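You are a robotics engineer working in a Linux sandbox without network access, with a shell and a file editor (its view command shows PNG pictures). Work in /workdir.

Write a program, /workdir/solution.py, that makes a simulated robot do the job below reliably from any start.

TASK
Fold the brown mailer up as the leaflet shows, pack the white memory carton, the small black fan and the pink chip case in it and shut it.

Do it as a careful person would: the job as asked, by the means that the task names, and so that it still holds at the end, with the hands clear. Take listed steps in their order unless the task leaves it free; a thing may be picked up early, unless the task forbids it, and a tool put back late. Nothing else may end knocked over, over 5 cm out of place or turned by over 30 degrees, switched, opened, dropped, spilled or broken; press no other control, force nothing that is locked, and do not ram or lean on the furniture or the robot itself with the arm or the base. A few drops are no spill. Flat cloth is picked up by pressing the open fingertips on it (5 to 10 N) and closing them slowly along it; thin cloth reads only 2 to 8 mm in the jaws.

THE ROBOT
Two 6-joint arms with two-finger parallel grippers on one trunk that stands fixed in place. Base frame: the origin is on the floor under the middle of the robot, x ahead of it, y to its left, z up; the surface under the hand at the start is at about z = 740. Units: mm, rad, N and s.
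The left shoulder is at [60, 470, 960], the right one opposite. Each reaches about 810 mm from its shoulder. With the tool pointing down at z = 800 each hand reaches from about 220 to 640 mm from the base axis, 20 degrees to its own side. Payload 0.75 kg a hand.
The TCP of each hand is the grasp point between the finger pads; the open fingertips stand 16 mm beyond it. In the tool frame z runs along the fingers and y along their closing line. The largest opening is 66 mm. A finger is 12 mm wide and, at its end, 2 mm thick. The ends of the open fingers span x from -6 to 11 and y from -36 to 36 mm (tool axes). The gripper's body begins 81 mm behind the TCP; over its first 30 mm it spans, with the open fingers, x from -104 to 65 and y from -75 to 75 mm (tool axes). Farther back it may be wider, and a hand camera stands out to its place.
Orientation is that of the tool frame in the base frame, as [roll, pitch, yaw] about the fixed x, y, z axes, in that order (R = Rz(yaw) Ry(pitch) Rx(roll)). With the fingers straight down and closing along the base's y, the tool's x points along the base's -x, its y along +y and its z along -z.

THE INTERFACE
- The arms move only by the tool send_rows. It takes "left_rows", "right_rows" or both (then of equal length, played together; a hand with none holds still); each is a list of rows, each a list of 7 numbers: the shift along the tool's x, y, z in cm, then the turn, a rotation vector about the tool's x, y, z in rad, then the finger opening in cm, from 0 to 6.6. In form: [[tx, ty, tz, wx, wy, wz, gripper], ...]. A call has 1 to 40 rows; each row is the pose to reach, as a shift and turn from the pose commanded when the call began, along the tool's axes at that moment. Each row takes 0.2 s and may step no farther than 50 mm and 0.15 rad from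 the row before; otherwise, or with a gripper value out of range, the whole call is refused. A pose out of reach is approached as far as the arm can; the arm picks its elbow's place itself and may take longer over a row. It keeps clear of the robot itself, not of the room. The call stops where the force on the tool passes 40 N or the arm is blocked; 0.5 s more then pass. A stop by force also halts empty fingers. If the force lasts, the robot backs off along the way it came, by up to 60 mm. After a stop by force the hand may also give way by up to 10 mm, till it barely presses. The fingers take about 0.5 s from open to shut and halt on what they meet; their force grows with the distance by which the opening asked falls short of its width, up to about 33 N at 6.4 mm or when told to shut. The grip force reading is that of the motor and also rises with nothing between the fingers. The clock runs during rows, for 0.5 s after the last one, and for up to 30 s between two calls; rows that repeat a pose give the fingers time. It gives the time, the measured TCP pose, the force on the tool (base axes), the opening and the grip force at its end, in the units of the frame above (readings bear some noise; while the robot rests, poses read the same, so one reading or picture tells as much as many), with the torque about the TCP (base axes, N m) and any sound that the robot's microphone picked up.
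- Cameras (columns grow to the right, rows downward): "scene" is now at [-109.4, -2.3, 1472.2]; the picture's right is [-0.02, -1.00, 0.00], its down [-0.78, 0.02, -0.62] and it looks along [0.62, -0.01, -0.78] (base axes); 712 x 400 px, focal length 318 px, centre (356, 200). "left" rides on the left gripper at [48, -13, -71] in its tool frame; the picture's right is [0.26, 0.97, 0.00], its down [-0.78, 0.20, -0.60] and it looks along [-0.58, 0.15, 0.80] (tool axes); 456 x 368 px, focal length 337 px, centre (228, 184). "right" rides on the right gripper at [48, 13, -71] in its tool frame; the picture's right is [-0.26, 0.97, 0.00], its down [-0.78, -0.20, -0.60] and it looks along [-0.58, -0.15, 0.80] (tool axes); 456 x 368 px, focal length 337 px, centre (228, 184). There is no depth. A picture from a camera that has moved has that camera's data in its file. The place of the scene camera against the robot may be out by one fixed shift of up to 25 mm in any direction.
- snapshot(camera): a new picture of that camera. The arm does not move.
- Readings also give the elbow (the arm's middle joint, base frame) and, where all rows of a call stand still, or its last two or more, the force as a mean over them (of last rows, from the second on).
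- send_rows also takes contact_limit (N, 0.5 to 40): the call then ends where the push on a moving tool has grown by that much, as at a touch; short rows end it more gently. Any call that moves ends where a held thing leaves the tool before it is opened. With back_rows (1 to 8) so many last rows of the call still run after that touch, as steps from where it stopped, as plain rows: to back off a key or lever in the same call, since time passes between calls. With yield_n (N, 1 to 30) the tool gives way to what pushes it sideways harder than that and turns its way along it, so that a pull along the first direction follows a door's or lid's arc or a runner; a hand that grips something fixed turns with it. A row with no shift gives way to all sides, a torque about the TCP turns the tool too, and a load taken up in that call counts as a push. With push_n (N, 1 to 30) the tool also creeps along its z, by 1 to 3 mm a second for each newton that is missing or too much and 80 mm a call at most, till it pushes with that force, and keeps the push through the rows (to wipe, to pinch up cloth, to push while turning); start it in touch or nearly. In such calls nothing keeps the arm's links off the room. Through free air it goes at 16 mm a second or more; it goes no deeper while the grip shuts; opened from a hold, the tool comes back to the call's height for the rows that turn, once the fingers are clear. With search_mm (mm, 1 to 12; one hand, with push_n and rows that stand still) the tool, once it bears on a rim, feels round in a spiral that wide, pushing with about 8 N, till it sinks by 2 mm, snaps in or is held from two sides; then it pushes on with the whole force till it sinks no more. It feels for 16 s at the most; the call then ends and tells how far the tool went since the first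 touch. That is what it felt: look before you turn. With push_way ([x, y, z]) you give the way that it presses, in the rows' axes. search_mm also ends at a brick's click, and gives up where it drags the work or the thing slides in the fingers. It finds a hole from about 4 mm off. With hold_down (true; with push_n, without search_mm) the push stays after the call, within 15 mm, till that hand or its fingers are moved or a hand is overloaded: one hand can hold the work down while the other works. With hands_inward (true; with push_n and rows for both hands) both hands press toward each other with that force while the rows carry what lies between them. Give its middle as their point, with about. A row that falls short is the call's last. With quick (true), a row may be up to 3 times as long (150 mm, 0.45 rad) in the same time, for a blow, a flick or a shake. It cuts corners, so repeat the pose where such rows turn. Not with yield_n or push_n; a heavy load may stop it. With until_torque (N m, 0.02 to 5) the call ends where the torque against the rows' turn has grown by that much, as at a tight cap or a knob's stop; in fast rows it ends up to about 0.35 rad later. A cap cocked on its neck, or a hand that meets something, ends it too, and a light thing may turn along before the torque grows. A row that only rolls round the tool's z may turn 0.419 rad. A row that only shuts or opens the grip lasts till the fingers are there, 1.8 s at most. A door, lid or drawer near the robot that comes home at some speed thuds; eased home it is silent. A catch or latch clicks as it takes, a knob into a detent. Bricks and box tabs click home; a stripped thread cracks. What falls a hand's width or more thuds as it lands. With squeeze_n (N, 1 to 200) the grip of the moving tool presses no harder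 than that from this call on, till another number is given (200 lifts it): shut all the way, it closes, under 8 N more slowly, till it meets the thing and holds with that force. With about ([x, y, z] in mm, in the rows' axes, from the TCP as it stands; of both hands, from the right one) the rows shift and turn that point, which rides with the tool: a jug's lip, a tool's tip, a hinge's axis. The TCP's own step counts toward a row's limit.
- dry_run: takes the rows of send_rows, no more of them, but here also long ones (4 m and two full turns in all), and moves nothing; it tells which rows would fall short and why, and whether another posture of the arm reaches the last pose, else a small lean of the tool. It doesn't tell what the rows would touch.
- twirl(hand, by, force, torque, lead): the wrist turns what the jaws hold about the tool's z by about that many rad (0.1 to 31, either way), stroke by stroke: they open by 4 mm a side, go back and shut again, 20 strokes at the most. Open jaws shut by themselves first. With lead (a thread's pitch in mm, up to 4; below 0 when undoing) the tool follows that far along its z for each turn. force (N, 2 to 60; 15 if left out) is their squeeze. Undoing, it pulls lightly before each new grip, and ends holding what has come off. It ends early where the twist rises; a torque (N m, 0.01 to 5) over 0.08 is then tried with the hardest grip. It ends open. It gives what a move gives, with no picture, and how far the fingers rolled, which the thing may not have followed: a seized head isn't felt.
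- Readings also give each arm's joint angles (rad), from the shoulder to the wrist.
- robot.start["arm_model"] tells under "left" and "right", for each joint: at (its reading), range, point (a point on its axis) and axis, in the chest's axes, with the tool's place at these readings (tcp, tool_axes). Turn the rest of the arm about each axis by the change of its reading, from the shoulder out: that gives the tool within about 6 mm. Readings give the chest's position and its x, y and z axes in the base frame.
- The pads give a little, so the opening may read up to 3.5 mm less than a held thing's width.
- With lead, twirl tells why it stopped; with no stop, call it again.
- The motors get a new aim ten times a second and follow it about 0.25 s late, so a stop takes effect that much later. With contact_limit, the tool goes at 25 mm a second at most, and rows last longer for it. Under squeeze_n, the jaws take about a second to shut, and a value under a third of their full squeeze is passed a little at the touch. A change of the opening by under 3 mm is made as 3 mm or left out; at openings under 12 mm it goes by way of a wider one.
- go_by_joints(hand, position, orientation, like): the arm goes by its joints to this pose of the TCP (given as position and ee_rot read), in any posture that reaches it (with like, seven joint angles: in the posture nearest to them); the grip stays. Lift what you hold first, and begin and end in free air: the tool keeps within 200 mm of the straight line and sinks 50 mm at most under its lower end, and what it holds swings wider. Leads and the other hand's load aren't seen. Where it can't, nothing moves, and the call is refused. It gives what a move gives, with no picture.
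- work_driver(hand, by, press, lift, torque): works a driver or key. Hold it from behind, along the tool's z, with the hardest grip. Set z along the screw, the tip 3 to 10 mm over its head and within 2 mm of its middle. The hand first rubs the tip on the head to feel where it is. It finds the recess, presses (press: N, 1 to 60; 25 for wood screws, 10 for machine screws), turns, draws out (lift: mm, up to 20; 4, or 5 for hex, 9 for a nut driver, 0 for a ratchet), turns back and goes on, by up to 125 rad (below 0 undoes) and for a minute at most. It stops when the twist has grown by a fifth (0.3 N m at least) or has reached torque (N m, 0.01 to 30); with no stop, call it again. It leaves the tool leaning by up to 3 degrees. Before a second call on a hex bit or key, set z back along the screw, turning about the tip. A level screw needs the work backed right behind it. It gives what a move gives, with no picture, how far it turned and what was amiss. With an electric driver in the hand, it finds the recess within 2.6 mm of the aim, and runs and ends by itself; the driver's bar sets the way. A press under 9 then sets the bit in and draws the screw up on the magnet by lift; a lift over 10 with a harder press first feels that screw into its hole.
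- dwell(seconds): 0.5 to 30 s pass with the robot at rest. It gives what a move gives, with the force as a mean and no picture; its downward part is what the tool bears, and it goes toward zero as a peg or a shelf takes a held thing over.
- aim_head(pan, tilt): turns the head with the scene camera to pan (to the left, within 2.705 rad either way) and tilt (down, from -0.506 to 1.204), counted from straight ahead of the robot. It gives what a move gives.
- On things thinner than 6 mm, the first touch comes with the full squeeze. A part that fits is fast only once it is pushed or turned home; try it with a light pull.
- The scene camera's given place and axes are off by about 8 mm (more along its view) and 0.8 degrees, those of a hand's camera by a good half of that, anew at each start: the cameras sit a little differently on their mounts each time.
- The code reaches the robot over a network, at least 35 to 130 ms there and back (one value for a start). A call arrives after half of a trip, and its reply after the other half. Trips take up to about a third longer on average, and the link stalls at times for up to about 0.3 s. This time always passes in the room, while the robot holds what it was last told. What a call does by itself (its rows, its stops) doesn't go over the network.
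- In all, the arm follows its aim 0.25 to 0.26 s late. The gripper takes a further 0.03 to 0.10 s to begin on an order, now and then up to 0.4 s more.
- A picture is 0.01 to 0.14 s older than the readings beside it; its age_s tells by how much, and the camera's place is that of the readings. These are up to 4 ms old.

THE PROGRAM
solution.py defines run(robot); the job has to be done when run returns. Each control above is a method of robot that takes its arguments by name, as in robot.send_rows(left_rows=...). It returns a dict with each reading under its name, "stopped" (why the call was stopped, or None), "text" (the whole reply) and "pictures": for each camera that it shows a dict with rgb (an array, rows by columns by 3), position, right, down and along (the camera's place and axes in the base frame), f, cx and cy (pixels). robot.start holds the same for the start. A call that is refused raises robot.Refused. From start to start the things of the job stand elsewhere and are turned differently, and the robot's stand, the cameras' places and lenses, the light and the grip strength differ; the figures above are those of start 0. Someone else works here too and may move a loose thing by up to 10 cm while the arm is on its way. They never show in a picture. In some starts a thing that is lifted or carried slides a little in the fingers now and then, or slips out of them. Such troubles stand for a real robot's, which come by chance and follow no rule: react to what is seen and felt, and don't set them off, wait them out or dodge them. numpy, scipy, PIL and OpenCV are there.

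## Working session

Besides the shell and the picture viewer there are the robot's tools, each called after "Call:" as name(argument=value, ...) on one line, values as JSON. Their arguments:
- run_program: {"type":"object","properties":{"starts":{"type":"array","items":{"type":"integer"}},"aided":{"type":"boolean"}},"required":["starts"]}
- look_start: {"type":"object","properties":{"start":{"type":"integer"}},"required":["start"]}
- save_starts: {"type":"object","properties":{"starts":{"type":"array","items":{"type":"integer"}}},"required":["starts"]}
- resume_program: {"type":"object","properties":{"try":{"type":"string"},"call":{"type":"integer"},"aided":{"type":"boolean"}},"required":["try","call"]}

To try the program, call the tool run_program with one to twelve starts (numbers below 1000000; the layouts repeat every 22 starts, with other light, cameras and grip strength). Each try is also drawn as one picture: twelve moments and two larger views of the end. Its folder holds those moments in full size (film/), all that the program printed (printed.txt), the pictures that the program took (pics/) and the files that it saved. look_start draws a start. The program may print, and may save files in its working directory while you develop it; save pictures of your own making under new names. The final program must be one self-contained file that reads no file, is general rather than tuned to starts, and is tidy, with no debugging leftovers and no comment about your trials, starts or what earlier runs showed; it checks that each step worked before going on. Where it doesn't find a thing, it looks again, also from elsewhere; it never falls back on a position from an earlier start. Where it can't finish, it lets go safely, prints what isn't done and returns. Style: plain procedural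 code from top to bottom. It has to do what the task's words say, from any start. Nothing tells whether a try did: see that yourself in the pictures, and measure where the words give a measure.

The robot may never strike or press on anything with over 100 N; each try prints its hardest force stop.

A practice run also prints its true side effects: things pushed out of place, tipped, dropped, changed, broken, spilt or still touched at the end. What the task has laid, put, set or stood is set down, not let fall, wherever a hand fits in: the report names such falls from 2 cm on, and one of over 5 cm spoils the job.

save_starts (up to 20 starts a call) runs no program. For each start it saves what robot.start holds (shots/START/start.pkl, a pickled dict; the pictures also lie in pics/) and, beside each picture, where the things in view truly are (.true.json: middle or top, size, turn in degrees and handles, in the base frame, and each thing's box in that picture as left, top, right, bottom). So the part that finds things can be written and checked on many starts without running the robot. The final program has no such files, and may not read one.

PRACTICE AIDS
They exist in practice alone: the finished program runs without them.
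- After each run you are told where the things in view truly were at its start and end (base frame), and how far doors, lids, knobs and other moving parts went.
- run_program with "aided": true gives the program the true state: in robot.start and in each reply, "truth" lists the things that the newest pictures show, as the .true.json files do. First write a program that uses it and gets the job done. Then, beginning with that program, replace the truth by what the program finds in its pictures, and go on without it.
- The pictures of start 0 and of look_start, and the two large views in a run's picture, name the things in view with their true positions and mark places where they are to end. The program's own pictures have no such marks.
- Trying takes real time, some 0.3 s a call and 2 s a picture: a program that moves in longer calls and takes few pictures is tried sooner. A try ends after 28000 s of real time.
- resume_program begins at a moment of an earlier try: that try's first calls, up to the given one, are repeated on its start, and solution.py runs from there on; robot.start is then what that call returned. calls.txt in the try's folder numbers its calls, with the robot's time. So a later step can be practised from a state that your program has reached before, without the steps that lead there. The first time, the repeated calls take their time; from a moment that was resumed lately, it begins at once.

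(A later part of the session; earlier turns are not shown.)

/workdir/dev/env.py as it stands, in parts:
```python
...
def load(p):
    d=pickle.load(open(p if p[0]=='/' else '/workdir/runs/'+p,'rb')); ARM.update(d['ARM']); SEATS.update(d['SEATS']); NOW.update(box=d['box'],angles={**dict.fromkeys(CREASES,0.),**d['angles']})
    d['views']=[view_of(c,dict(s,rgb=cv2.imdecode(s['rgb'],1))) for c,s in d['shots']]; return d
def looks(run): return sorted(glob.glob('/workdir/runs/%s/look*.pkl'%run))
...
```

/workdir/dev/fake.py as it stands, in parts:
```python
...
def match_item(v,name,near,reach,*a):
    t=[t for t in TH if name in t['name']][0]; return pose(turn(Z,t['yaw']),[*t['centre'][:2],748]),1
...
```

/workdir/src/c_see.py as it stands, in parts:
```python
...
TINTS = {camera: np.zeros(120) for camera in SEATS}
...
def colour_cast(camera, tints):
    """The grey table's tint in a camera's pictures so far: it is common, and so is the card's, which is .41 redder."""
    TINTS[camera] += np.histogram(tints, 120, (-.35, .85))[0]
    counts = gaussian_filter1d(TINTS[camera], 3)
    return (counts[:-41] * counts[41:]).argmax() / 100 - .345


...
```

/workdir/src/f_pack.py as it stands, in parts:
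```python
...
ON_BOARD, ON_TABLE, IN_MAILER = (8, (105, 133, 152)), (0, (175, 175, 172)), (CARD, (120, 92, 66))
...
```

```bash
cd /workdir; cut -c1-170 runs/087_start66/out.txt | tail -n +4; cat src/c_see.py
```

```text
276 resume:3 l 0,97,21 g50.2/0 F2,-1,-4 Li=86 box-2,3,0,t0
277 resume:3 l -2,99,121 g50.2/0 F0,0,-5 Lo=52 Li=61 Lt=55 box-2,3,0,t0
281 LOOK 1 resume:3 t656 (369,101,-5) was box-2,3,0,t0 Lo=50 Lt=57 Li=60 Lf=106 Lb=66 | err box-2,1,0,t0 lid+5 Lf+16 True 4s
281 SEEN {'left outer': 50, 'left top': 57, 'left inner': 60, 'left front ear': 106, 'left back ear': 66}
282 roll_side:8 l 7,148,118 g66.0/0 F-6,3,1 Lf=90 box-2,1,0,t0
283 roll_side:9e0.7 l 11,131,53 g66.0/0 F1,-1,3  box-2,1,0,t0
284 roll_side:10 l 0,72,51 g66.0/0 F-7,6,2 Lo=85 box-2,1,0,t0
285 roll_side:12 l 1,82,49 g54.1/0 F7,-7,-4 Lo=82 Lt=58 box-2,1,0,t0
286 roll_side:12 l 1,83,36 g46.2/0 F1,-1,4 Lo=85 Li=75 box-2,1,0,t0
287 roll_side:12 l 0,83,22 g38.9/0 F2,-2,2 Li=78 Lt=71 box-2,1,0,t0
288 squeeze_wall:2 l 1,88,17 g31.4/1 F-2,1,3 Lo=88 Li=83 Lt=76 box-2,1,0,t0
289 squeeze_wall:3 l -2,95,20 g8.2/20 F7,-8,-6 Li=112 Lt=68 box-3,1,0,t2
290 squeeze_wall:4 l -2,95,21 g8.2/20 F7,-7,-6  box-3,1,0,t2
291 squeeze_wall:7 l -3,97,15 g8.9/7 F0,-1,6  box-4,2,1,t0
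292 HEARD heard: click, click
292 squeeze_wall:7 l -2,97,11 g9.2/5 F-1,0,9 Li=100 Lt=80 box-4,2,1,t0
293 squeeze_wall:8 l -3,97,19 g8.6/20 F4,-4,-9  box-4,3,1,t2
293 END t 683.4 Lo=90 Ro=90 Ri=100 Li=100 Rt=81 Lt=80 fw=90 bw=91 Lw=-1 lid=-16 tk=-1 Rw=-1 Lf=90

# ---------------------------------------------------------------- pictures

PLATE = (195., 833.)
SEATS = {camera: np.eye(4) for camera in (*HANDS, 'scene')}
TINTS = {camera: np.zeros(120) for camera in SEATS}
BLANK = np.array(mirrored([
    (-111, .1), (-113, 6), (-118, 9.5), (-122, 10.5), (-122, 95.5), (-119, 96), (-119, 123), (-104, 149.8),
    (-60.5, 150), (-60.5, 162.3), (-56.5, 162.3), (-56.5, 168), (-53.2, 229.2), (-42, 229.2), (-40, 231.5),
    (-22, 231.5), (-20, 229.2), (20, 229.2), (22, 231.5), (40, 231.5), (42, 229.2), (53.2, 229.2), (56.5, 168),
    (56.5, 162.3), (60.5, 162.3), (60.5, 150), (104, 149.8), (119, 123), (119, 96), (122, 95.5), (123, 88),
    (125.3, 94), (129.2, 104.6), (136, 114), (144.8, 123), (158, 132.8), (172.4, 141), (211.3, 141), (229.5, 88),
    (237, 88), (237, 82.5), (273, 82.5), (283, 79.7), (290.7, 72.3), (293.7, 61.5)]))


def nudge(x):
    return pose(spin(np.radians(x[:3])), x[3:6])


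def on_table(x, y, yaw):
    return pose(turn(Z, yaw), [x, y, TABLE])


def picture(camera):
    return view_of(camera, NOW['robot'].snapshot(camera=camera)['pictures'][camera])


def colour_cast(camera, tints):
    """The grey table's tint in a camera's pictures so far: it is common, and so is the card's, which is .41 redder."""
    TINTS[camera] += np.histogram(tints, 120, (-.35, .85))[0]
    counts = gaussian_filter1d(TINTS[camera], 3)
    return (counts[:-41] * counts[41:]).argmax() / 100 - .345


def view_of(camera, shot):
    """A picture with its camera's pose, its brightness and its tint (card is redder than the table)."""
    rgb = cv2.GaussianBlur(shot['rgb'].astype(np.float32), (0, 0), .7)
    given = camera_pose(shot)
    light, tint = rgb.mean(2), np.log((rgb[..., 0] + 12) / (rgb[..., 2] + 12))
    dim = .45 * np.percentile(light, 80)
    bright = light > dim
    cast = colour_cast(camera, tint[bright])
    grey = tint[bright & (abs(tint - cast) < .14)]
    view = dict(camera=camera, f=shot['f'], centre=np.array([shot['cx'], shot['cy']]) - .5, given=given, rgb=rgb,
                light=light, bright=bright, tint=tint - (np.median(grey) if grey.size > 500 else cast))
    if camera in HANDS:
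        view['q'] = solve(camera, given @ inverse(ARM[camera]['mount']), ARM[camera]['q'], -.1)[0]
    view['eye'] = eye(view, SEATS[camera], ARM.get(camera, {}).get('offset'))
    seen = ~behind_plate(view) & (light > .3 * dim)
    card = np.clip((view['tint'] - np.interp(light, [0, 230], [.27, .11])) / .04, -1, 1)
    table = (bright | (view['tint'] < -.18)) & (~near_arms(view) | (light > 1.65 * dim))
    view.update(bright=bright & seen, card=card * seen * (table | (card > 0)))
    return view


def near_arms(view):
    """The pixels that may show an arm, other than the one that carries the camera."""
    mask = np.zeros(view['light'].shape, np.uint8)
    for hand in set(HANDS) - {view['camera']}:
        M, points, _ = chain(hand, joints(hand))
        balls = [(point, 55) for point in np.linspace(points[2], apply(M, [0, 0, -200]), 10)]
        balls += [(apply(M, [x, 0, z]), radius) for x, z, radius in ((0, -170, 60), (0, -100, 90), (-78, -120, 50), (0, -35, 45))]
        for point, radius in balls:
            depth = apply(inverse(view['eye']), point)[2]
            if depth > 100:
                cv2.circle(mask, project(view, view['eye'], point).astype(int).tolist(), int(radius * view['f'] / depth), 1, -1)
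    return mask > 0


def behind_plate(view):
    """The pixels that show the robot's own base plate."""
    v, u = np.indices(view['light'].shape)
    rays = np.dstack([(u - view['centre'][0]), (v - view['centre'][1]), np.full(u.shape, view['f'])]) @ view['eye'][:3, :3].T
    x, _, z = view['eye'][:3, 3]
    return (rays[..., 2] < 0) & (z > PLATE[1]) & ((x - PLATE[0]) * -rays[..., 2] + (z - PLATE[1]) * rays[..., 0] < 0)


def eye(view, seat, offset):
    hand = view['camera']
    return (forward(hand, view['q'] + offset) @ ARM[hand]['mount'] if hand in HANDS else view['given']) @ seat


def project(view, C, points):
    p = (points - C[:3, 3]) @ C[:3, :3]
    return p[..., :2] / np.maximum(p[..., 2:], 1) * view['f'] + view['centre']


def from_above(view, image, corner, size, pitch, z, border=cv2.BORDER_CONSTANT):
    """An image of the view, resampled as a map of a level plane (rows along y, columns along x)."""
    y, x = np.mgrid[:size[1], :size[0]] * pitch
    uv = project(view, view['eye'], np.dstack([x + corner[0], y + corner[1], np.full(x.shape, z)]))
    return cv2.remap(image.astype(np.float32), uv.astype(np.float32), None, cv2.INTER_LINEAR, borderMode=border)


def dashes(line, spacing, shortest=0.):
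    """Short pieces along a line of points, each as a pair of points."""
    pieces = []
    for a, b in zip(line, line[1:]):
        length = np.linalg.norm(b - a)
        count = max(1, int(length / spacing)) if length > shortest else 0
        pieces += [[a + (b - a) * (i + 1) / (count + 1) + k * unit(b - a) for k in (0, .1)] for i in range(count)]
    return np.array(pieces)


def find_edges(image, valid, pieces, radius, least):
    """Across each projected piece, the steepest fall of the image toward its right: index, place and normal."""
    along = pieces[:, 1] - pieces[:, 0]
    normal = along[:, ::-1] * [-1, 1] / (np.linalg.norm(along, axis=1)[:, None] + 1e-9)
    offsets = np.arange(-radius, radius + .01, .5 if radius > 6 else .25)

    def sample(layer, shift):
        uv = pieces[:, :1] + (offsets + shift)[:, None] * normal[:, None]
        return map_coordinates(layer.astype(np.float32), [uv[..., 1], uv[..., 0]], order=1)
    fall = (sample(image, -1) - sample(image, 1)) * (sample(valid, -2.5) * sample(valid, 2.5) > .9)
    best = fall.argmax(1)
    index = np.flatnonzero((fall.max(1) > least) & (best > 0) & (best < len(offsets) - 1))
    peak = np.maximum(fall - .6 * fall.max(1)[:, None], 0) * (abs(offsets - offsets[best, None]) < 2) + 1e-9
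    return index, (pieces[:, 0] + (peak @ offsets / peak.sum(1))[:, None] * normal)[index], normal[index]


def fit(model, searches, spread, radii, x=None):
    """Parameters that lay the model's projected pieces on the edges found; also the misses (px) in each picture."""
    x = np.zeros(len(spread)) if x is None else x
    for radius in radii:
        found = [search(pieces, radius) for search, pieces in zip(searches, model(x))]

        def misses(x):
            return [((pieces[index, 0] - uv) * normal).sum(1) for pieces, (index, uv, normal) in zip(model(x), found)]
        scale = max(.5, radius / 5)
        x = least_squares(lambda x: np.concatenate([miss / np.sqrt(1 + (miss / scale) ** 2 / 2) for miss in misses(x)]
                                                   + [x / spread * 2 * scale]), x, x_scale=spread, max_nfev=8).x
    return x, misses(x)


# ---------------------------------------------------------------- finding the blank, and calibrating on it

RIM = dashes(np.c_[BLANK, np.full(len(BLANK), CARD)][[0, *range(len(BLANK))[::-1]]], 5, 7)
LOOKOUTS = {'left': [((460, 340, 970), 135), ((460, 200, 1070), 0), ((260, 60, 1070), 315), ((260, 200, 1070), 90),
                     ((460, 200, 1070), 225), ((260, 340, 1070), 270)],
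            'right': [((260, -140, 970), 270), ((460, -20, 1070), 0), ((260, 80, 1070), 0), ((260, 80, 1070), 135),
                      ((360, -140, 970), 180), ((460, -200, 1020), 180)]}


def rim_search(view):
    return lambda pieces, radius: find_edges(view['tint'], view['bright'], pieces, radius, .06)


def finger_rims(hand):
    """The outlines of the open fingertips as the hand's own camera sees them, in the tool frame."""
    rims = []
    for k in (-1, 1):
        low, high = (1.4, 4.1) if k != SIDES[hand] else (3.4, 3.2)
        line = np.array([(-1.65 - low, 33 * k, 0), (-1.65, 33 * k, 16), (8.6, 33 * k, 16), (8.6 + high, 33 * k, 6)])
        rims.append(dashes(line[::k], 2.))
    return np.concatenate(rims)


def match_mailer(view, near, reach, yaws, angles):
    """The pose near a point that lays the mailer's shape best on the card in a picture, and its score (1 at best)."""
    pitch, half = 4., 85
    corner = np.asarray(near[:2]) - reach - half * pitch
    chart = from_above(view, view['card'], corner, [int(2 * reach / pitch) + 2 * half + 1] * 2, pitch, TABLE + CARD / 2)
    camera, found = view['eye'][:3, 3], []
    for yaw in yaws:
        shape = np.zeros((2 * half + 1,) * 2, np.float32)
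        for name, frame in folded(angles).items():
            rays = apply(on_table(near[0], near[1], yaw) @ frame, OUTLINES[name]) - camera
            shadow = camera + rays * (TABLE + CARD / 2 - camera[2]) / np.minimum(rays[:, 2:], -50)
            cv2.fillPoly(shape, [((shadow[:, :2] - near[:2]) / pitch + half).round().astype(np.int32)], 1)
        _, score, _, cell = cv2.minMaxLoc(cv2.matchTemplate(chart, shape, cv2.TM_CCORR))
        found.append((score / shape.sum(), *(corner + (np.array(cell) + half) * pitch), yaw))
    score, x, y, yaw = max(found)
    return on_table(x, y, yaw), score


def facing(hand, position, target, roll=None):
    """The tool pose that puts the hand's camera at a position and points it at a target."""
    along = unit(np.asarray(target, float) - position)
    right = unit(np.cross(along, along * [-1, -1, 0] if roll is None else turn(Z, roll)[:, 0]))
    return pose(np.c_[right, np.cross(along, right), along], position) @ inverse(ARM[hand]['mount'])


def seen_alone(view, guess):
    """The camera's pose in the blank's frame from this picture alone, or None."""
    C = inverse(match_mailer(view, guess[:3, 3], 100, heading(guess) + np.arange(-18, 19, 3), {})[0]) @ view['eye']
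    for _ in range(2):
        x, (misses,) = fit(lambda x: [project(view, nudge(x) @ C, RIM)], [rim_search(view)],
                           np.array([6., 6, 6, 30, 30, 30]), (36, 24, 16, 10, 6, 3))
        C = nudge(x) @ C
    return C if (abs(misses) < 1).sum() > 60 else None


def seat_by_fingers(hand, view, light):
    """The shift of a hand camera on its mount that puts the fingertips where they show."""
    shifts = np.mgrid[-16:17, -16:17, -18:19:2].reshape(3, -1).T.astype(float)
    pieces = project(view, np.eye(4), apply(inverse(ARM[hand]['mount']), finger_rims(hand)) - shifts[:, None, None])
    along = pieces[..., 1, :] - pieces[..., 0, :]
    normal = along[..., ::-1] * [-1, 1] / np.linalg.norm(along, axis=-1)[..., None]
    outside, inside = (map_coordinates(light, (pieces[..., 0, :] + k * normal).T[::-1], order=1) for k in (-3, 3))
    return shifts[(outside - inside).sum(0).argmax()]


def fit_arms(views, box):
    """Fit the joint offsets, the cameras' seats and the blank's pose to pictures of the blank and the fingertips."""
    def unpack(x):
        return (dict(left=np.radians(x[:6]), right=np.radians(x[6:12]), scene=None),
                dict(left=nudge(x[12:18]), right=nudge(x[18:24]), scene=nudge(x[24:30])),
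                box @ pose(turn(Z, x[32]), [x[30], x[31], 0]))

    def model(x):
        offsets, seats, blank = unpack(x)
        eyes = [inverse(blank) @ eye(view, seats[view['camera']], offsets[view['camera']]) for view in views]
        return ([project(view, C, RIM) for view, C in zip(views, eyes)]
                + [project(own[hand][0], ARM[hand]['mount'] @ seats[hand], fingers[hand]) for hand in HANDS])

    def rim(view):
        alone = project(view, view['alone'], RIM)
        return lambda pieces, radius: rim_search(view)(alone if radius > 3 else pieces, 3)

    def tips(hand):
        return lambda pieces, radius: find_edges(light[hand], light[hand] >= 0, pieces, min(radius, 6), 15)
    own = {hand: [view for view in views if view['camera'] == hand] for hand in HANDS}
    light = {hand: np.max([view['light'] for view in own[hand]], 0) for hand in HANDS}
    fingers = {hand: finger_rims(hand) for hand in HANDS}
    x = np.zeros(33)
    x[15:18], x[21:24] = (seat_by_fingers(hand, own[hand][0], light[hand]) for hand in HANDS)
    spread = np.array([1.5, 1, 1, 3, 2, 3] * 2 + [.5, .5, .5, 4, 4, 4] * 2 + [.8, .8, .8, 15, 15, 15, 30, 30, 4])
    x, misses = fit(model, [*map(rim, views), *map(tips, HANDS)], spread, (100, 20, 6, 3, 3), x)
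    agreeing = [(abs(miss) < 2).sum() > max(10, .6 * len(miss)) for miss in misses]
    return unpack(x), agreeing[0] and sum(agreeing) >= len(agreeing) - 1


def park(hand, nearer=80):
    """Hold a hand clear of the mailer, with its camera on it."""
    x, y, _ = NOW['box'][:3, 3]
    swing(hand, facing(hand, [x - nearer, y + 300 * SIDES[hand], 1040], [x + 25, y, TABLE + 55]), grip=66, rest=2)


def stand_back():
    for hand in HANDS:
        swing(hand, facing(hand, [240, 420 * SIDES[hand], 1060], [380, 80, TABLE]), grip=66, rest=2)


def find_blank():
    for pan in (.05, .35, -.25):
        take_readings(NOW['robot'].aim_head(pan=pan, tilt=.97))
        stand_back()
        view = picture('scene')
        box, score = match_mailer(view, [380, 100], 280, range(-180, 180, 5), {})
        if score > .4:
            return view, box
    raise GiveUp('the mailer is not to be seen')


def calibrate():
    """Find the blank and use it to learn how the arms and the cameras truly stand."""
    for _ in attempts('the pictures of the mailer do not agree'):
        scene, box = find_blank()
        views = [scene]
        for hand in HANDS:
            for position, roll in LOOKOUTS[hand]:
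                goal = facing(hand, position, apply(box, [40, 0, 0]), roll)
                if posture_for(hand, [goal])[1] < 5:
                    swing(hand, goal, rest=2)
                    views.append(picture(hand))
            stand_back()
        views.append(picture('scene'))
        for view in views:
            view['alone'] = seen_alone(view, box)
        views = [view for view in views if view['alone'] is not None]
        if all(sum(view['camera'] == camera for view in views) >= (4 if camera in HANDS else 2) for camera in SEATS):
            (offsets, seats, NOW['box']), agreed = fit_arms(views, box)
            if agreed:
                SEATS.update(seats)
                for hand, arm in ARM.items():
                    arm.update(aim=arm['aim'] - arm['offset'] + offsets[hand], offset=offsets[hand])
                return
```

```bash
cd /workdir; cat dev/env.py; cat tmp/cast2.py | head -40; ls runs | grep 083 | head -3; cat src/d_look.py | sed -n 95,172p; cat src/g_shut.py | head -60
```

```text
# offline env on look*.pkl datasets
import glob,pickle,sys,time
for f in sorted(glob.glob('/workdir/src/*.py')): exec(open(f).read())
np.set_printoptions(precision=1,suppress=True,linewidth=200)
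def load(p):
    d=pickle.load(open(p if p[0]=='/' else '/workdir/runs/'+p,'rb')); ARM.update(d['ARM']); SEATS.update(d['SEATS']); NOW.update(box=d['box'],angles={**dict.fromkeys(CREASES,0.),**d['angles']})
    d['views']=[view_of(c,dict(s,rgb=cv2.imdecode(s['rgb'],1))) for c,s in d['shots']]; return d
def looks(run): return sorted(glob.glob('/workdir/runs/%s/look*.pkl'%run))
def run_views(run,lo,hi):
    import json; from PIL import Image
    S=pickle.load(open(f'/workdir/runs/{run}/states.pkl','rb')); calls=[int(l.split()[0]) for l in open(f'/workdir/runs/{run}/calls.txt') if 'snapshot' in l]; out=[]
    for n,p in zip(calls,sorted(glob.glob(f'/workdir/runs/{run}/pics/*.png'))[3:]):
        if lo<=n<=hi:
            a,_,s,_=pickle.loads(S[n-1]); ARM.update(a); SEATS.update(s); s=json.load(open(p[:-3]+'json')); s['rgb']=np.array(Image.open(p).convert('RGB')); out.append(view_of(p[:-4].split('_')[-1],s))
    return out
exec(open('dev/env.py').read())
from multiprocessing import Pool
def one(run):
    out=[]
    for cam in ('scene','left','right'):
        TINTS[cam][:]=0; C=[];D=[]
        for p in sorted(glob.glob(f'{run}/pics/*_{cam}.png'))[1:]:
            rgb=cv2.GaussianBlur(cv2.imread(p)[...,::-1].astype(np.float32),(0,0),.7)
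            light,tint=rgb.mean(2),np.log((rgb[...,0]+12)/(rgb[...,2]+12)); b=light>.45*np.percentile(light,80)
            c=colour_cast(cam,tint[b]); g=tint[b&(abs(tint)<.14)]; old=np.median(g) if g.size>500 else .03
            g=tint[b&(abs(tint-c)<.14)]; new=np.median(g) if g.size>500 else c
            C.append(c); D.append(new-old)
        out.append('%s %3.0f %3.0f..%3.0f d%3.0f..%3.0f'%(cam[0],100*C[0],100*min(C),100*max(C),100*min(D),100*max(D)))
    return run.split('/')[-1].replace('start',''),out
with Pool(4) as P:
    for r,o in P.map(one,sorted(glob.glob('runs/08[234]_*'))): print(r,' | '.join(o))
083_start20
083_start21
083_start44


def track(views, expected, doubtful):
    """Find the mailer in the pictures, be its creases as expected, as before or halfway; False if nothing fits."""
    changes = {name: likely - angle(name) for name, likely in expected.items()}
    fits = []
    for share in (1, .5, 0) if any(abs(change) > 30 for change in changes.values()) else (1,):
        likely = {name: angle(name) + share * changes.get(name, 0) for name in CREASES}
        box, angles = fit_from(views, likely, doubtful)
        if np.mean([bare_table(view, box, angles) for view in views]) < 600:
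            fits.append((agreement(views, box, angles) + 400 * share, box, angles))
    if fits:
        _, NOW['box'], NOW['angles'] = max(fits, key=lambda entry: entry[0])
    return bool(fits)


def look(holder=None, **expected):
    """Bring the mailer's pose and its creases up to date; the creases just worked on come with their likely angles."""
    expected = {name.replace('_', ' '): angle for name, angle in expected.items()}
    free = [hand for hand in HANDS if hand != holder]
    for attempt in attempts('the mailer does not look as it should', 5):
        for hand in free:
            park(hand, (80, 30, 130, 80, 30)[attempt])
        views = [picture(camera) for camera in (*free, 'scene')]
        if track(views, expected, CREASES if attempt >= 2 else list(expected)):
            chart_obstacles(views[-1])
            return


def in_place():
    """Whether the scene camera still shows the mailer where it was."""
    return bare_table(picture('scene'), NOW['box'], NOW['angles']) < 400


def angle(name):
    return NOW['angles'][name]


# ---------------------------------------------------------------- room on the table

CHART = dict(corner=np.array([0., -600]), size=(225, 325), pitch=4.)


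def chart_obstacles(scene):
    """Keep a map of the distance to the blue things on the table: the board and the cloth."""
    chart = from_above(scene, scene['tint'] < -.18, z=TABLE + 8, **CHART)
    _, patches, sizes, _ = cv2.connectedComponentsWithStats((chart > .5).astype(np.uint8))
    chart = (patches > 0) & (sizes[patches, cv2.CC_STAT_AREA] > 200)
    NOW['blue'] = NOW.get('blue', chart) | chart
    NOW['room'] = cv2.distanceTransform((~NOW['blue']).astype(np.uint8), cv2.DIST_L2, 5) * CHART['pitch']


def near_edge(scene):
    """How far ahead of the robot the table is seen to begin."""
    lit = from_above(scene, scene['bright'], (150, -150), (70, 130), 3, TABLE).mean(0)
    return 150 + 3 * np.flatnonzero(np.r_[0, lit] < .5)[-1]


def spot(x, y, yaw, turns=(0,), nearer=(0, -10), **wrists):
    """The pose nearest to the wished one to which the mailer slides freely, and at which the wrists reach their work."""
    frames = folded(NOW['angles'])
    points = np.concatenate([apply(frames[name], RIMS[name][:, 0]) for name in PANELS])
    points = points[points[:, 2] < 30]
    margin = np.where(points[:, 1] > 0, 25, 8)
    here = np.r_[NOW['box'][:2, 3], heading(NOW['box'])]

    def room(where):
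        cells = (apply(on_table(*where), points)[:, :2] - CHART['corner']) / CHART['pitch']
        return map_coordinates(NOW['room'], cells.T[::-1], order=1, mode='nearest')

    def cost(shift):
        goal = np.add((x, y, yaw), shift)
        crowding = sum(np.maximum(margin * share - room(here + (goal - here) * share), 0).sum() for share in (.4, .7, 1))
        overreach = sum(max(0, np.linalg.norm(apply(on_table(*goal), wrist) - ARM[hand]['points'][1]) - 582)
                        for hand, wrist in wrists.items())
        return np.abs(shift) @ [4, 1, 4] + 3 * crowding + 100 * overreach
    shifts = [(dx, dy, turned) for dx in (10, *nearer) for dy in range(-64, 121, 8) for turned in turns]
    return on_table(*np.add((x, y, yaw), min(shifts, key=cost)))

# ---------------------------------------------------------------- the wings, the tuck and the lid

def tuck_grip(lid, tuck, v, yaw, sideways=0, depth=22):
    """The pose of a hand that pinches the tuck, leaning sideways toward the side that it is not on."""
    point = on_panel('tuck', [236.1 + depth, v, CARD / 2], dict(back=88, lid=lid, tuck=tuck))
    return on_box(turn(Y, 2 - lid - tuck) @ lean(yaw, sideways, yaw), point)


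def take_tuck(hand):
    """Pinch the tuck with the hand leaning aside, and hold the lid upright by it."""
    def holding(lid):
        return tuck_grip(lid, 0, 45 * SIDES[hand], -90 * SIDES[hand], 45, 25)
    for _ in attempts('the tuck does not stay in the fingers'):
        grip = holding(angle('back') + angle('lid') - 88)
        swing(hand, backed(grip, 75), [holding(0)], grip=66, squeeze_n=200)
        place(hand, grip, tolerance=3)
        set_grip(hand, 0, rest=3)
        if holds(hand):
            move(hand, holding(0), step=10, push=-5 * Z)
            return
        let_go_of_tuck(hand)


def let_go_of_tuck(hand):
    set_grip(hand, 66, rest=2)
    move(hand, backed(aimed(hand), 80))
    look(lid=-10)


def fold_wing(hand, holder):
    """Sweep a wing far round with closed fingers, while the other hand holds the lid."""
    s, name = SIDES[hand], hand + ' wing'
    R = lean(-80 * s, 70, -80 * s)

    def behind(wing, out=36, gap=6):
        return on_box(R, on_panel(name, [190, s * (87.3 + out), CARD / 2 - gap], {'back': 88, name: wing}))
    for attempt in attempts('the %s wing does not stay in' % hand):
        start, end = min(angle(name), 0) - 5, 157 + 4 * attempt
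        swing(hand, behind(start, 110, 25), [behind(-20), behind(end)], grip=0, squeeze_n=200)
        place(hand, behind(start, gap=18), tolerance=3)
        move(hand, [behind(wing) for wing in (*range(0, 141, 20), 150, end)], step=12)
        wait(10)
        move(hand, [behind(wing, gap=10) for wing in (140, 120, 100, 80, 60)] + [behind(50, 110, 15)], step=20)
        look(holder, lid=0, **{name: 90})
        if angle(name) > 83 - 4 * attempt:
            return


def hold_wall():
    """Nudge the mailer with the right fingertips to know where its wall is, then press on its top, clear of the wing."""
    corner = [-1.7, 0, 16]

    def fingertips(v, z):
        return on_box(lean(90, 70, 90), [0, v, z], corner)

    def felt():
        return apply(inverse(NOW['box']), tip('right', corner))
    swing('right', fingertips(-160, 110), [fingertips(-93, 58)], grip=56, squeeze_n=200)
    for attempt in attempts('the fingertips do not stay on the wall', 4):
```

```bash
cd /workdir; cat > tmp/wb.py <<'E'
exec(open('dev/env.py').read())
from multiprocessing import Pool
import re
def one(run):
    out=[]
    P=[]
    for p in looks(run):
        d=pickle.load(open(p,'rb'))
        if d['kind']=='item' and not d['where'].startswith('gaps'): P.append(p)
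    for cam in TINTS: TINTS[cam][:]=0
    for cam in TINTS:
        for p in sorted(glob.glob(f'runs/{run}/pics/*_{cam}.png'))[1:]:
            rgb=cv2.GaussianBlur(cv2.imread(p)[...,::-1].astype(np.float32),(0,0),.7)
            light,tint=rgb.mean(2),np.log((rgb[...,0]+12)/(rgb[...,2]+12)); colour_cast(cam,tint[light>.45*np.percentile(light,80)])
    for p in P:
        d=load(p); v=d['views'][0]; cast=colour_cast(v['camera'],np.zeros(0)); rgb=v['rgb']; r=[]
        g=[IN_MAILER] if d['where'].startswith('lies') else (ON_BOARD,ON_TABLE)
        for c in (cast,0,.22,-.15):
            v['rgb']=rgb*np.exp(np.float32([1,0,-1])*np.float32(c-cast)/2); M,s=match_item(v,d['name'],d['near'],d['reach'],g); r.append((s,M[:2,3]))
        out.append((v['camera'],d['where'][:4],d['name'],cast,[s for s,_ in r],[np.linalg.norm(m-r[0][1]) for _,m in r]))
    return out
with Pool(4) as P: R=sum(P.map(one,['083_start20','083_start44','083_start56','083_start61']),[])
np.set_printoptions(precision=2)
for k in sorted({r[:3] for r in R}):
    S=np.array([r[4] for r in R if r[:3]==k]); print(k,len(S),'casts',np.array([r[3] for r in R if r[:3]==k]),'mean',S.mean(0),'min',S.min(0),np.max([r[5] for r in R if r[:3]==k],0))
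E
time timeout 200 python3 tmp/wb.py; nproc
```

```text
('right', 'dump', 'chip case') 13 casts [-0.02 -0.02 -0.02 -0.02  0.01  0.01  0.01  0.05  0.05  0.05  0.07  0.07  0.07] mean [0.54 0.54 0.57 0.52] min [0.25 0.25 0.28 0.25] [  0.     0.2  127.8  128.64]
('right', 'dump', 'fan') 8 casts [-0.02 -0.02  0.01  0.01  0.05  0.05  0.07  0.07] mean [0.66 0.66 0.61 0.66] min [0.48 0.48 0.45 0.47] [0.   0.   1.4  4.31]
('right', 'dump', 'memory carton') 4 casts [-0.02  0.01  0.05  0.07] mean [0.72 0.71 0.73 0.67] min [0.64 0.65 0.66 0.61] [0.  0.  0.  0.8]
('scene', 'dump', 'chip case') 5 casts [0.01 0.01 0.07 0.12 0.08] mean [0.68 0.66 0.72 0.6 ] min [0.62 0.57 0.66 0.5 ] [0.   0.   0.   9.53]
('scene', 'dump', 'fan') 4 casts [0.01 0.07 0.12 0.08] mean [0.69 0.7  0.65 0.68] min [0.67 0.68 0.63 0.67] [0.   0.   1.13 0.  ]
('scene', 'dump', 'memory carton') 4 casts [0.01 0.07 0.12 0.08] mean [0.69 0.67 0.73 0.6 ] min [0.65 0.64 0.65 0.55] [0.   0.   0.8  8.54]
2
real	0m30.834s
user	0m57.133s
sys	0m0.939s
```

```bash
cd /workdir; cat src/*.py > solution.py; cp solution.py tmp/solution_0540.py; rm -rf tmp/src_0540; cp -r src tmp/src_0540; python3 -c "import solution; print('ok')"; python3 -m pyflakes solution.py 2>/dev/null; sed -n 60,190p src/g_shut.py
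```

```text
ok
    for attempt in attempts('the fingertips do not stay on the wall', 4):
        place('right', [fingertips(-125, 66), fingertips(-112, 59)], tolerance=2)
        move('right', fingertips(-93, 59), step=3, rest=2)
        NOW['box'] = NOW['box'] @ pose(np.eye(3), Y * (felt()[1] + 99.6))
        move('right', [fingertips(-106, 60), fingertips(-106, 88)], step=10)
        place('right', fingertips(attempt - 91.5, 83), step=6)
        move('right', fingertips(attempt - 91.5, 74), step=4, push=NOW['box'][:3, :3] @ [0, 2, -10], rest=3)
        if felt()[2] > 67:
            return


def leave_wall():
    leave('right', [0, -6, 16], [0, -100, 50])


def fold_tuck():
    """Pinch the tuck, fold it over, and bring the lid forward with it."""
    def path(*stages):
        return [tuck_grip(lid, tuck, 30, -90) for lid, tuck in stages]
    lid = angle('back') + angle('lid') - 88
    tuck = max(angle('tuck'), -lid)
    way_in = [tuck_grip(lid, tuck, 30, -90, sideways) for sideways in (40, 0)]
    swing('left', backed(way_in[0], 85), way_in + path((-20, 108), (34, 54)), grip=56, squeeze_n=200)
    place('left', way_in, tolerance=3, step=20)
    set_grip('left', 0, rest=3)
    if holds('left'):
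        move('left', path(*np.linspace(np.maximum((lid, tuck), (-3, 15)), (-20, 108), 6)), step=12, push=-2 * Z)
        move('left', path((-10, 98), (5, 83), (20, 68), (34, 54)), step=12, push=-2 * Z)
    set_grip('left', 40, rest=3)
    move('left', backed(aimed('left'), 45))
    lift('left', 75)
    look('right', lid=6, tuck=54)


def steer_lid():
    """The front fingertip steers the tuck in behind the front wall; the rear one presses the lid down."""
    def on_tuck(lid, tuck, tilt, high=0):
        point = on_panel('tuck', [236.1 + 30, -15, 0], dict(back=90, lid=lid, tuck=tuck))
        return on_box(turn(Y, -tilt) @ lean(0, 0, -90), point + high * Z, fingertip(-1, 56))

    def on_top(lid, tilt, width):
        point = on_panel('lid', [121.9 + 62, -15, 0], dict(back=90, lid=lid))
        return on_box(turn(Y, -tilt) @ lean(0, 0, -90), point, fingertip(1, width + 2))
    lid, tuck = angle('back') + angle('lid') - 90, angle('tuck')
    stages = ((lid, tuck, 0), (16, tuck + 16, 0), (28, 90, 0), (40, 108, 0), (50, 115, 5), (60, 115, 10), (68, 115, 15))
    path = [on_tuck(max(lid, stage), max(tuck, bend), tilt) for stage, bend, tilt in stages]
    swing('left', on_tuck(lid, tuck, 10, 42), path, grip=54, squeeze_n=200)
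    place('left', on_tuck(lid, tuck, 0, 10), tolerance=2)
    move('left', path, step=8)
    if (tip('left') - apply(path[-1], TIP))[2] < 5.5:
        move('left', on_top(69, 12, 54), step=8)
        move('left', on_top(70, 0, 66), grip=66, step=8)
        move('left', [on_top(lid, 0, 66) for lid in (78, 85, 91)], step=5, push=-4 * Z, rest=3)
        lift('left', 70)
    else:
        move('left', [*path[-2::-1], on_tuck(lid, tuck, 10, 42)], step=15)


def press_lid(force):
    """Press the lid down near its front edge."""
    top = on_panel('lid', [215, 0, 0], NOW['angles'])
    R = lean(-55, 20, -55)
    swing('left', on_box(R, top + 65 * Z), [on_box(R, [top[0], 0, 64])], grip=50, squeeze_n=200)
    move('left', [on_box(R, top + 8 * Z), on_box(R, [top[0], 0, 64])], step=8, push=-force * Z, rest=4)
    lift('left', 70)


def fold_wings():
    take_tuck('right')
    fold_wing('left', 'right')
    let_go_of_tuck('right')
    take_tuck('left')
    fold_wing('right', 'left')
    carry('left', 408, 96, 0)
    let_go_of_tuck('left')


def shut():
    for attempt in attempts('the lid does not shut', 5):
        if angle('back') + angle('lid') > 155 and angle('tuck') > 80:
            press_lid(10 + 2 * attempt)
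        else:
            hold_wall()
            if angle('tuck') < 35 or angle('back') + angle('lid') > 115:
                fold_tuck()
            if angle('tuck') >= 35:
                steer_lid()
            leave_wall()
        look(lid=90, tuck=90, back=90)
        if angle('back') + angle('lid') > 177.5 and angle('tuck') > 75:
            return


# ---------------------------------------------------------------- the job

def let_go():
    """Put back an item that is still held, open both hands and draw them clear."""
    if ARM['right']['grip'] == 0 and holds('right', 30, 56) and 'taken from' in NOW:
        lift_clear('right')
        swing('right', raised(NOW['taken from'], 80))
        set_down(NOW['taken from'])
    for hand in HANDS:
        set_grip(hand, min(66, ARM[hand]['width'] + 24), rest=3, squeeze_n=200)
        move(hand, backed(tool(hand), 70))
        lift_clear(hand)
    stand_back()


def survey():
    calibrate()
    NOW['edge'] = near_edge(picture('scene'))
    look()


def run(robot):
    connect(robot, robot.start)
    steps = [(survey, 'finding the mailer'), (fold_walls, 'folding the front and back walls'),
             (fold_sides, 'folding the side walls'), (pack_all, 'packing'), (fold_wings, 'folding the wings'),
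             (shut, 'shutting the lid')]
    for done, (step, _) in enumerate(steps):
        try:
            step()
        except (GiveUp, robot.Refused) as trouble:
            print('Stopped: %s. Not done: %s.' % (trouble, ', '.join(name for _, name in steps[done:])))
            with suppress(GiveUp, robot.Refused):
                let_go()
            return
    print('The mailer is folded, packed and shut.')
```

Call:
run_program(starts=[76,77,78,79,80,81,82,83,84,85,86,87])

```text
start 76: the program ran to its end; ended at 1064 s after 485 calls; force stops 0; side effects: none; picture: runs/088_start76/film.png
truly, at the start (base frame, mm): brown mailer middle [273.0, 107.0, 741.0], turned -108.0 degrees; white memory carton middle [429.0, -253.0, 756.0], turned -68.0 degrees; brown mailer inside top [276.0, 105.0, 743.0], turned -108.0 degrees; small black fan middle [350.0, -284.0, 756.0], turned -64.0 degrees; pink chip case middle [505.0, -223.0, 756.0], turned -73.0 degrees; brown mailer back wall middle [359.0, 78.0, 741.0], turned to -0.0 degrees (shut 90.0, open 0.0); order board middle [429.0, -253.0, 744.0], turned -68.0 degrees; brown mailer lid middle [443.0, 51.0, 741.0], turned to -0.0 degrees (shut 90.0, open 0.0); brown mailer left back ear middle [395.0, 194.0, 741.0], turned to 0.0 degrees (shut 90.0, open 0.0); brown mailer right back ear middle [320.0, -36.0, 741.0], turned to 0.0 degrees (shut 90.0, open 0.0); brown mailer left outer wall middle [313.0, 230.0, 741.0], turned to -0.0 degrees (shut 90.0, open 0.0); brown mailer right outer wall middle [232.0, -17.0, 741.0], turned to -0.0 degrees (shut 90.0, open 0.0); brown mailer left lid wing middle [478.0, 155.0, 741.0], turned to 0.0 degrees (shut 90.0, open 0.0); brown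 mailer right lid wing middle [409.0, -54.0, 741.0], turned to 0.0 degrees (shut 90.0, open 0.0); brown mailer front wall middle [187.0, 135.0, 741.0], turned to 0.0 degrees (shut 90.0, open 0.0); brown mailer left wall top middle [324.0, 263.0, 741.0], turned to 0.0 degrees (shut 90.0, open 0.0)
truly, at the end (base frame, mm): brown mailer left wall top middle [393.0, 196.0, 805.0], turned to 81.0 degrees (shut 90.0, open 0.0); brown mailer right wall top middle [393.0, 6.0, 805.0], turned to 82.9 degrees (shut 90.0, open 0.0); brown mailer left outer wall middle [393.0, 199.0, 773.0], turned to 89.6 degrees (shut 90.0, open 0.0); brown mailer left lid wing middle [394.0, 187.0, 779.0], turned to 92.9 degrees (shut 90.0, open 0.0); brown mailer left inner wall middle [393.0, 192.0, 775.0], turned to 98.2 degrees (shut 90.0, open 0.0); brown mailer right outer wall middle [393.0, 2.0, 773.0], turned to 89.6 degrees (shut 90.0, open 0.0); brown mailer right lid wing middle [394.0, 15.0, 779.0], turned to 91.9 degrees (shut 90.0, open 0.0); brown mailer right inner wall middle [393.0, 9.0, 774.0], turned to 96.4 degrees (shut 90.0, open 0.0); order board middle [429.0, -253.0, 744.0], turned -68.0 degrees; brown mailer lid middle [394.0, 101.0, 802.0], turned to 91.3 degrees (shut 90.0, open 0.0); brown mailer front wall middle [334.0, 101.0, 773.0], turned to 89.4 degrees (shut 90.0, open 0.0); brown mailer tuck flap middle [337.0, 101.0, 772.0], turned to 88.3 degrees (shut 90.0, open 0.0); brown mailer back wall middle [452.0, 101.0, 773.0], turned to 91.0 degrees (shut 90.0, open 0.0); blue t-shirt middle [652.0, 408.0, 784.0], its own corners (two of the hem, then the upper outer ends) [[558.0, 400.0, 743.0], [662.0, 426.0, 742.0], [571.0, 283.0, 752.0], [584.0, 467.0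, 741.0]], the middle of its top edge [761.0, 376.0, 744.0], 12% lying open
truly, parts that move: brown mailer back wall turns from 90 (shut) to 0 (open) degrees: -0 at the start, -0 to 162.2 on the way, 91 at the end; brown mailer lid turns from 90 (shut) to 0 (open) degrees: -0 at the start, -55.6 to 91.3 on the way, 91.3 at the end; brown mailer left back ear turns from 90 (shut) to 0 (open) degrees: 0 at the start, -77.8 to 160.5 on the way, 89.5 at the end; brown mailer right back ear turns from 90 (shut) to 0 (open) degrees: 0 at the start, -77.8 to 156.2 on the way, 89.5 at the end; brown mailer left outer wall turns from 90 (shut) to 0 (open) degrees: -0 at the start, -0 to 90.5 on the way, 89.6 at the end; brown mailer right outer wall turns from 90 (shut) to 0 (open) degrees: -0 at the start, -1.7 to 90.5 on the way, 89.6 at the end; brown mailer left lid wing turns from 90 (shut) to 0 (open) degrees: 0 at the start, -1.3 to 156.1 on the way, 92.9 at the end; brown mailer right lid wing turns from 90 (shut) to 0 (open) degrees: 0 at the start, -20.8 to 154.3 on the way, 91.9 at the end
The mailer is folded, packed and shut.

start 77: the program ran to its end; ended at 990 s after 466 calls; force stops 0; side effects: none; picture: runs/088_start77/film.png
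truly, at the start (base frame, mm): brown mailer middle [316.0, 181.0, 741.0], turned -76.0 degrees; white memory carton middle [511.0, -237.0, 756.0], turned -176.0 degrees; brown mailer inside top [320.0, 182.0, 743.0], turned -76.0 degrees; small black fan middle [505.0, -152.0, 756.0], turned -172.0 degrees; pink chip case middle [516.0, -319.0, 756.0], turned 179.0 degrees; brown mailer right outer wall middle [347.0, 55.0, 741.0], turned to -0.0 degrees (shut 90.0, open 0.0); brown mailer right wall top middle [356.0, 21.0, 741.0], turned to 0.0 degrees (shut 90.0, open 0.0); brown mailer right back ear middle [432.0, 85.0, 741.0], turned to 0.0 degrees (shut 90.0, open 0.0); brown mailer right front ear middle [259.0, 42.0, 741.0], turned to -0.0 degrees (shut 90.0, open 0.0); brown mailer right inner wall middle [364.0, -12.0, 741.0], turned to 0.0 degrees (shut 90.0, open 0.0); brown mailer back wall middle [404.0, 203.0, 741.0], turned to -0.0 degrees (shut 90.0, open 0.0); brown mailer front wall middle [229.0, 160.0, 741.0], turned to 0.0 degrees (shut 90.0, open 0.0); order board middle [511.0, -237.0, 744.0], turned -176.0 degrees; brown mailer right lid wing middle [518.0, 117.0, 741.0], turned to 0.0 degrees (shut 90.0, open 0.0); brown mailer lid middle [491.0, 224.0, 741.0], turned to -0.0 degrees (shut 90.0, open 0.0); brown mailer left outer wall middle [285.0, 307.0, 741.0], turned to -0.0 degrees (shut 90.0, open 0.0)
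truly, at the end (base frame, mm): brown mailer left wall top middle [411.0, 198.0, 805.0], turned to 82.2 degrees (shut 90.0, open 0.0); brown mailer right wall top middle [413.0, 8.0, 805.0], turned to 82.9 degrees (shut 90.0, open 0.0); brown mailer left outer wall middle [411.0, 202.0, 773.0], turned to 89.6 degrees (shut 90.0, open 0.0); brown mailer left lid wing middle [412.0, 190.0, 779.0], turned to 91.3 degrees (shut 90.0, open 0.0); brown mailer left inner wall middle [411.0, 194.0, 774.0], turned to 97.1 degrees (shut 90.0, open 0.0); brown mailer right outer wall middle [413.0, 5.0, 773.0], turned to 89.6 degrees (shut 90.0, open 0.0); brown mailer right lid wing middle [413.0, 17.0, 779.0], turned to 92.9 degrees (shut 90.0, open 0.0); brown mailer right inner wall middle [413.0, 12.0, 774.0], turned to 96.4 degrees (shut 90.0, open 0.0); order board middle [511.0, -237.0, 744.0], turned -176.0 degrees; brown mailer lid middle [413.0, 103.0, 802.0], turned to 91.4 degrees (shut 90.0, open 0.0); brown mailer front wall middle [353.0, 103.0, 773.0], turned to 89.7 degrees (shut 90.0, open 0.0); brown mailer tuck flap middle [356.0, 103.0, 772.0], turned to 88.2 degrees (shut 90.0, open 0.0); brown mailer back wall middle [471.0, 103.0, 773.0], turned to 90.7 degrees (shut 90.0, open 0.0); blue t-shirt middle [701.0, 458.0, 784.0], its own corners (two of the hem, then the upper outer ends) [[608.0, 450.0, 743.0], [712.0, 476.0, 742.0], [621.0, 333.0, 752.0], [633.0, 517.0, 741.0]], the middle of its top edge [811.0, 427.0, 744.0], 12% lying open
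truly, parts that move: brown mailer right outer wall turns from 90 (shut) to 0 (open) degrees: -0 at the start, -1.7 to 90.5 on the way, 89.6 at the end; brown mailer right wall top turns from 90 (shut) to 0 (open) degrees: 0 at the start, -0.2 to 98 on the way, 82.9 at the end; brown mailer right back ear turns from 90 (shut) to 0 (open) degrees: 0 at the start, -44.6 to 151.8 on the way, 89.5 at the end; brown mailer right front ear turns from 90 (shut) to 0 (open) degrees: -0 at the start, -0 to 161.2 on the way, 91 at the end; brown mailer right inner wall turns from 90 (shut) to 0 (open) degrees: 0 at the start, -0.1 to 111.3 on the way, 96.4 at the end; brown mailer back wall turns from 90 (shut) to 0 (open) degrees: -0 at the start, -0 to 162.4 on the way, 90.7 at the end; brown mailer front wall turns from 90 (shut) to 0 (open) degrees: 0 at the start, 0 to 100.2 on the way, 89.7 at the end; brown mailer right lid wing turns from 90 (shut) to 0 (open) degrees: 0 at the start, -18.5 to 156.1 on the way, 92.9 at the end
The mailer is folded, packed and shut.

start 78: the program ran to its end; ended at 1106 s after 484 calls; force stops 0; side effects: none; picture: runs/088_start78/film.png
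truly, at the start (base frame, mm): brown mailer middle [299.0, 90.0, 742.0], turned -69.0 degrees; white memory carton middle [403.0, -336.0, 756.0], turned 160.0 degrees; brown mailer inside top [303.0, 92.0, 743.0], turned -69.0 degrees; small black fan middle [432.0, -256.0, 756.0], turned 164.0 degrees; pink chip case middle [376.0, -414.0, 756.0], turned 155.0 degrees; brown mailer right outer wall middle [346.0, -31.0, 742.0], turned to -0.0 degrees (shut 90.0, open 0.0); brown mailer right back ear middle [426.0, 10.0, 742.0], turned to -0.0 degrees (shut 90.0, open 0.0); brown mailer right wall top middle [359.0, -63.0, 742.0], turned to 0.0 degrees (shut 90.0, open 0.0); brown mailer right inner wall middle [372.0, -95.0, 742.0], turned to 0.0 degrees (shut 90.0, open 0.0); brown mailer right front ear middle [260.0, -55.0, 742.0], turned to 0.0 degrees (shut 90.0, open 0.0); brown mailer back wall middle [384.0, 123.0, 742.0], turned to 0.2 degrees (shut 90.0, open 0.0); brown mailer front wall middle [215.0, 57.0, 742.0], turned to 0.0 degrees (shut 90.0, open 0.0); brown mailer right lid wing middle [507.0, 53.0, 742.0], turned to -0.0 degrees (shut 90.0, open 0.0); brown mailer lid middle [466.0, 155.0, 742.0], turned to 0.3 degrees (shut 90.0, open 0.0); brown mailer left outer wall middle [252.0, 211.0, 742.0], turned to -0.0 degrees (shut 90.0, open 0.0); brown mailer left back ear middle [338.0, 235.0, 742.0], turned to -0.0 degrees (shut 90.0, open 0.0)
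truly, at the end (base frame, mm): brown mailer left wall top middle [405.0, 195.0, 805.0], turned to 81.5 degrees (shut 90.0, open 0.0); brown mailer right wall top middle [409.0, 5.0, 805.0], turned to 81.6 degrees (shut 90.0, open 0.0); brown mailer left outer wall middle [405.0, 199.0, 773.0], turned to 89.6 degrees (shut 90.0, open 0.0); brown mailer left inner wall middle [405.0, 191.0, 775.0], turned to 97.7 degrees (shut 90.0, open 0.0); brown mailer left lid wing middle [406.0, 185.0, 779.0], turned to 94.2 degrees (shut 90.0, open 0.0); brown mailer right outer wall middle [409.0, 2.0, 773.0], turned to 89.6 degrees (shut 90.0, open 0.0); brown mailer right lid wing middle [410.0, 13.0, 779.0], turned to 89.1 degrees (shut 90.0, open 0.0); brown mailer right inner wall middle [409.0, 9.0, 774.0], turned to 97.6 degrees (shut 90.0, open 0.0); brown mailer lid middle [408.0, 100.0, 802.0], turned to 91.3 degrees (shut 90.0, open 0.0); brown mailer front wall middle [348.0, 99.0, 773.0], turned to 89.4 degrees (shut 90.0, open 0.0); brown mailer tuck flap middle [351.0, 99.0, 772.0], turned to 88.3 degrees (shut 90.0, open 0.0); order board middle [403.0, -336.0, 744.0], turned 160.0 degrees; blue t-shirt middle [603.0, 354.0, 783.0], its own corners (two of the hem, then the upper outer ends) [[508.0, 350.0, 742.0], [613.0, 376.0, 742.0], [569.0, 152.0, 741.0], [534.0, 417.0, 741.0]], the middle of its top edge [711.0, 326.0, 744.0], 12% lying open; brown mailer back wall middle [466.0, 101.0, 773.0], turned to 91.0 degrees (shut 90.0, open 0.0); mailer leaflet middle [730.0, -38.0, 873.0], turned -83.0 degrees
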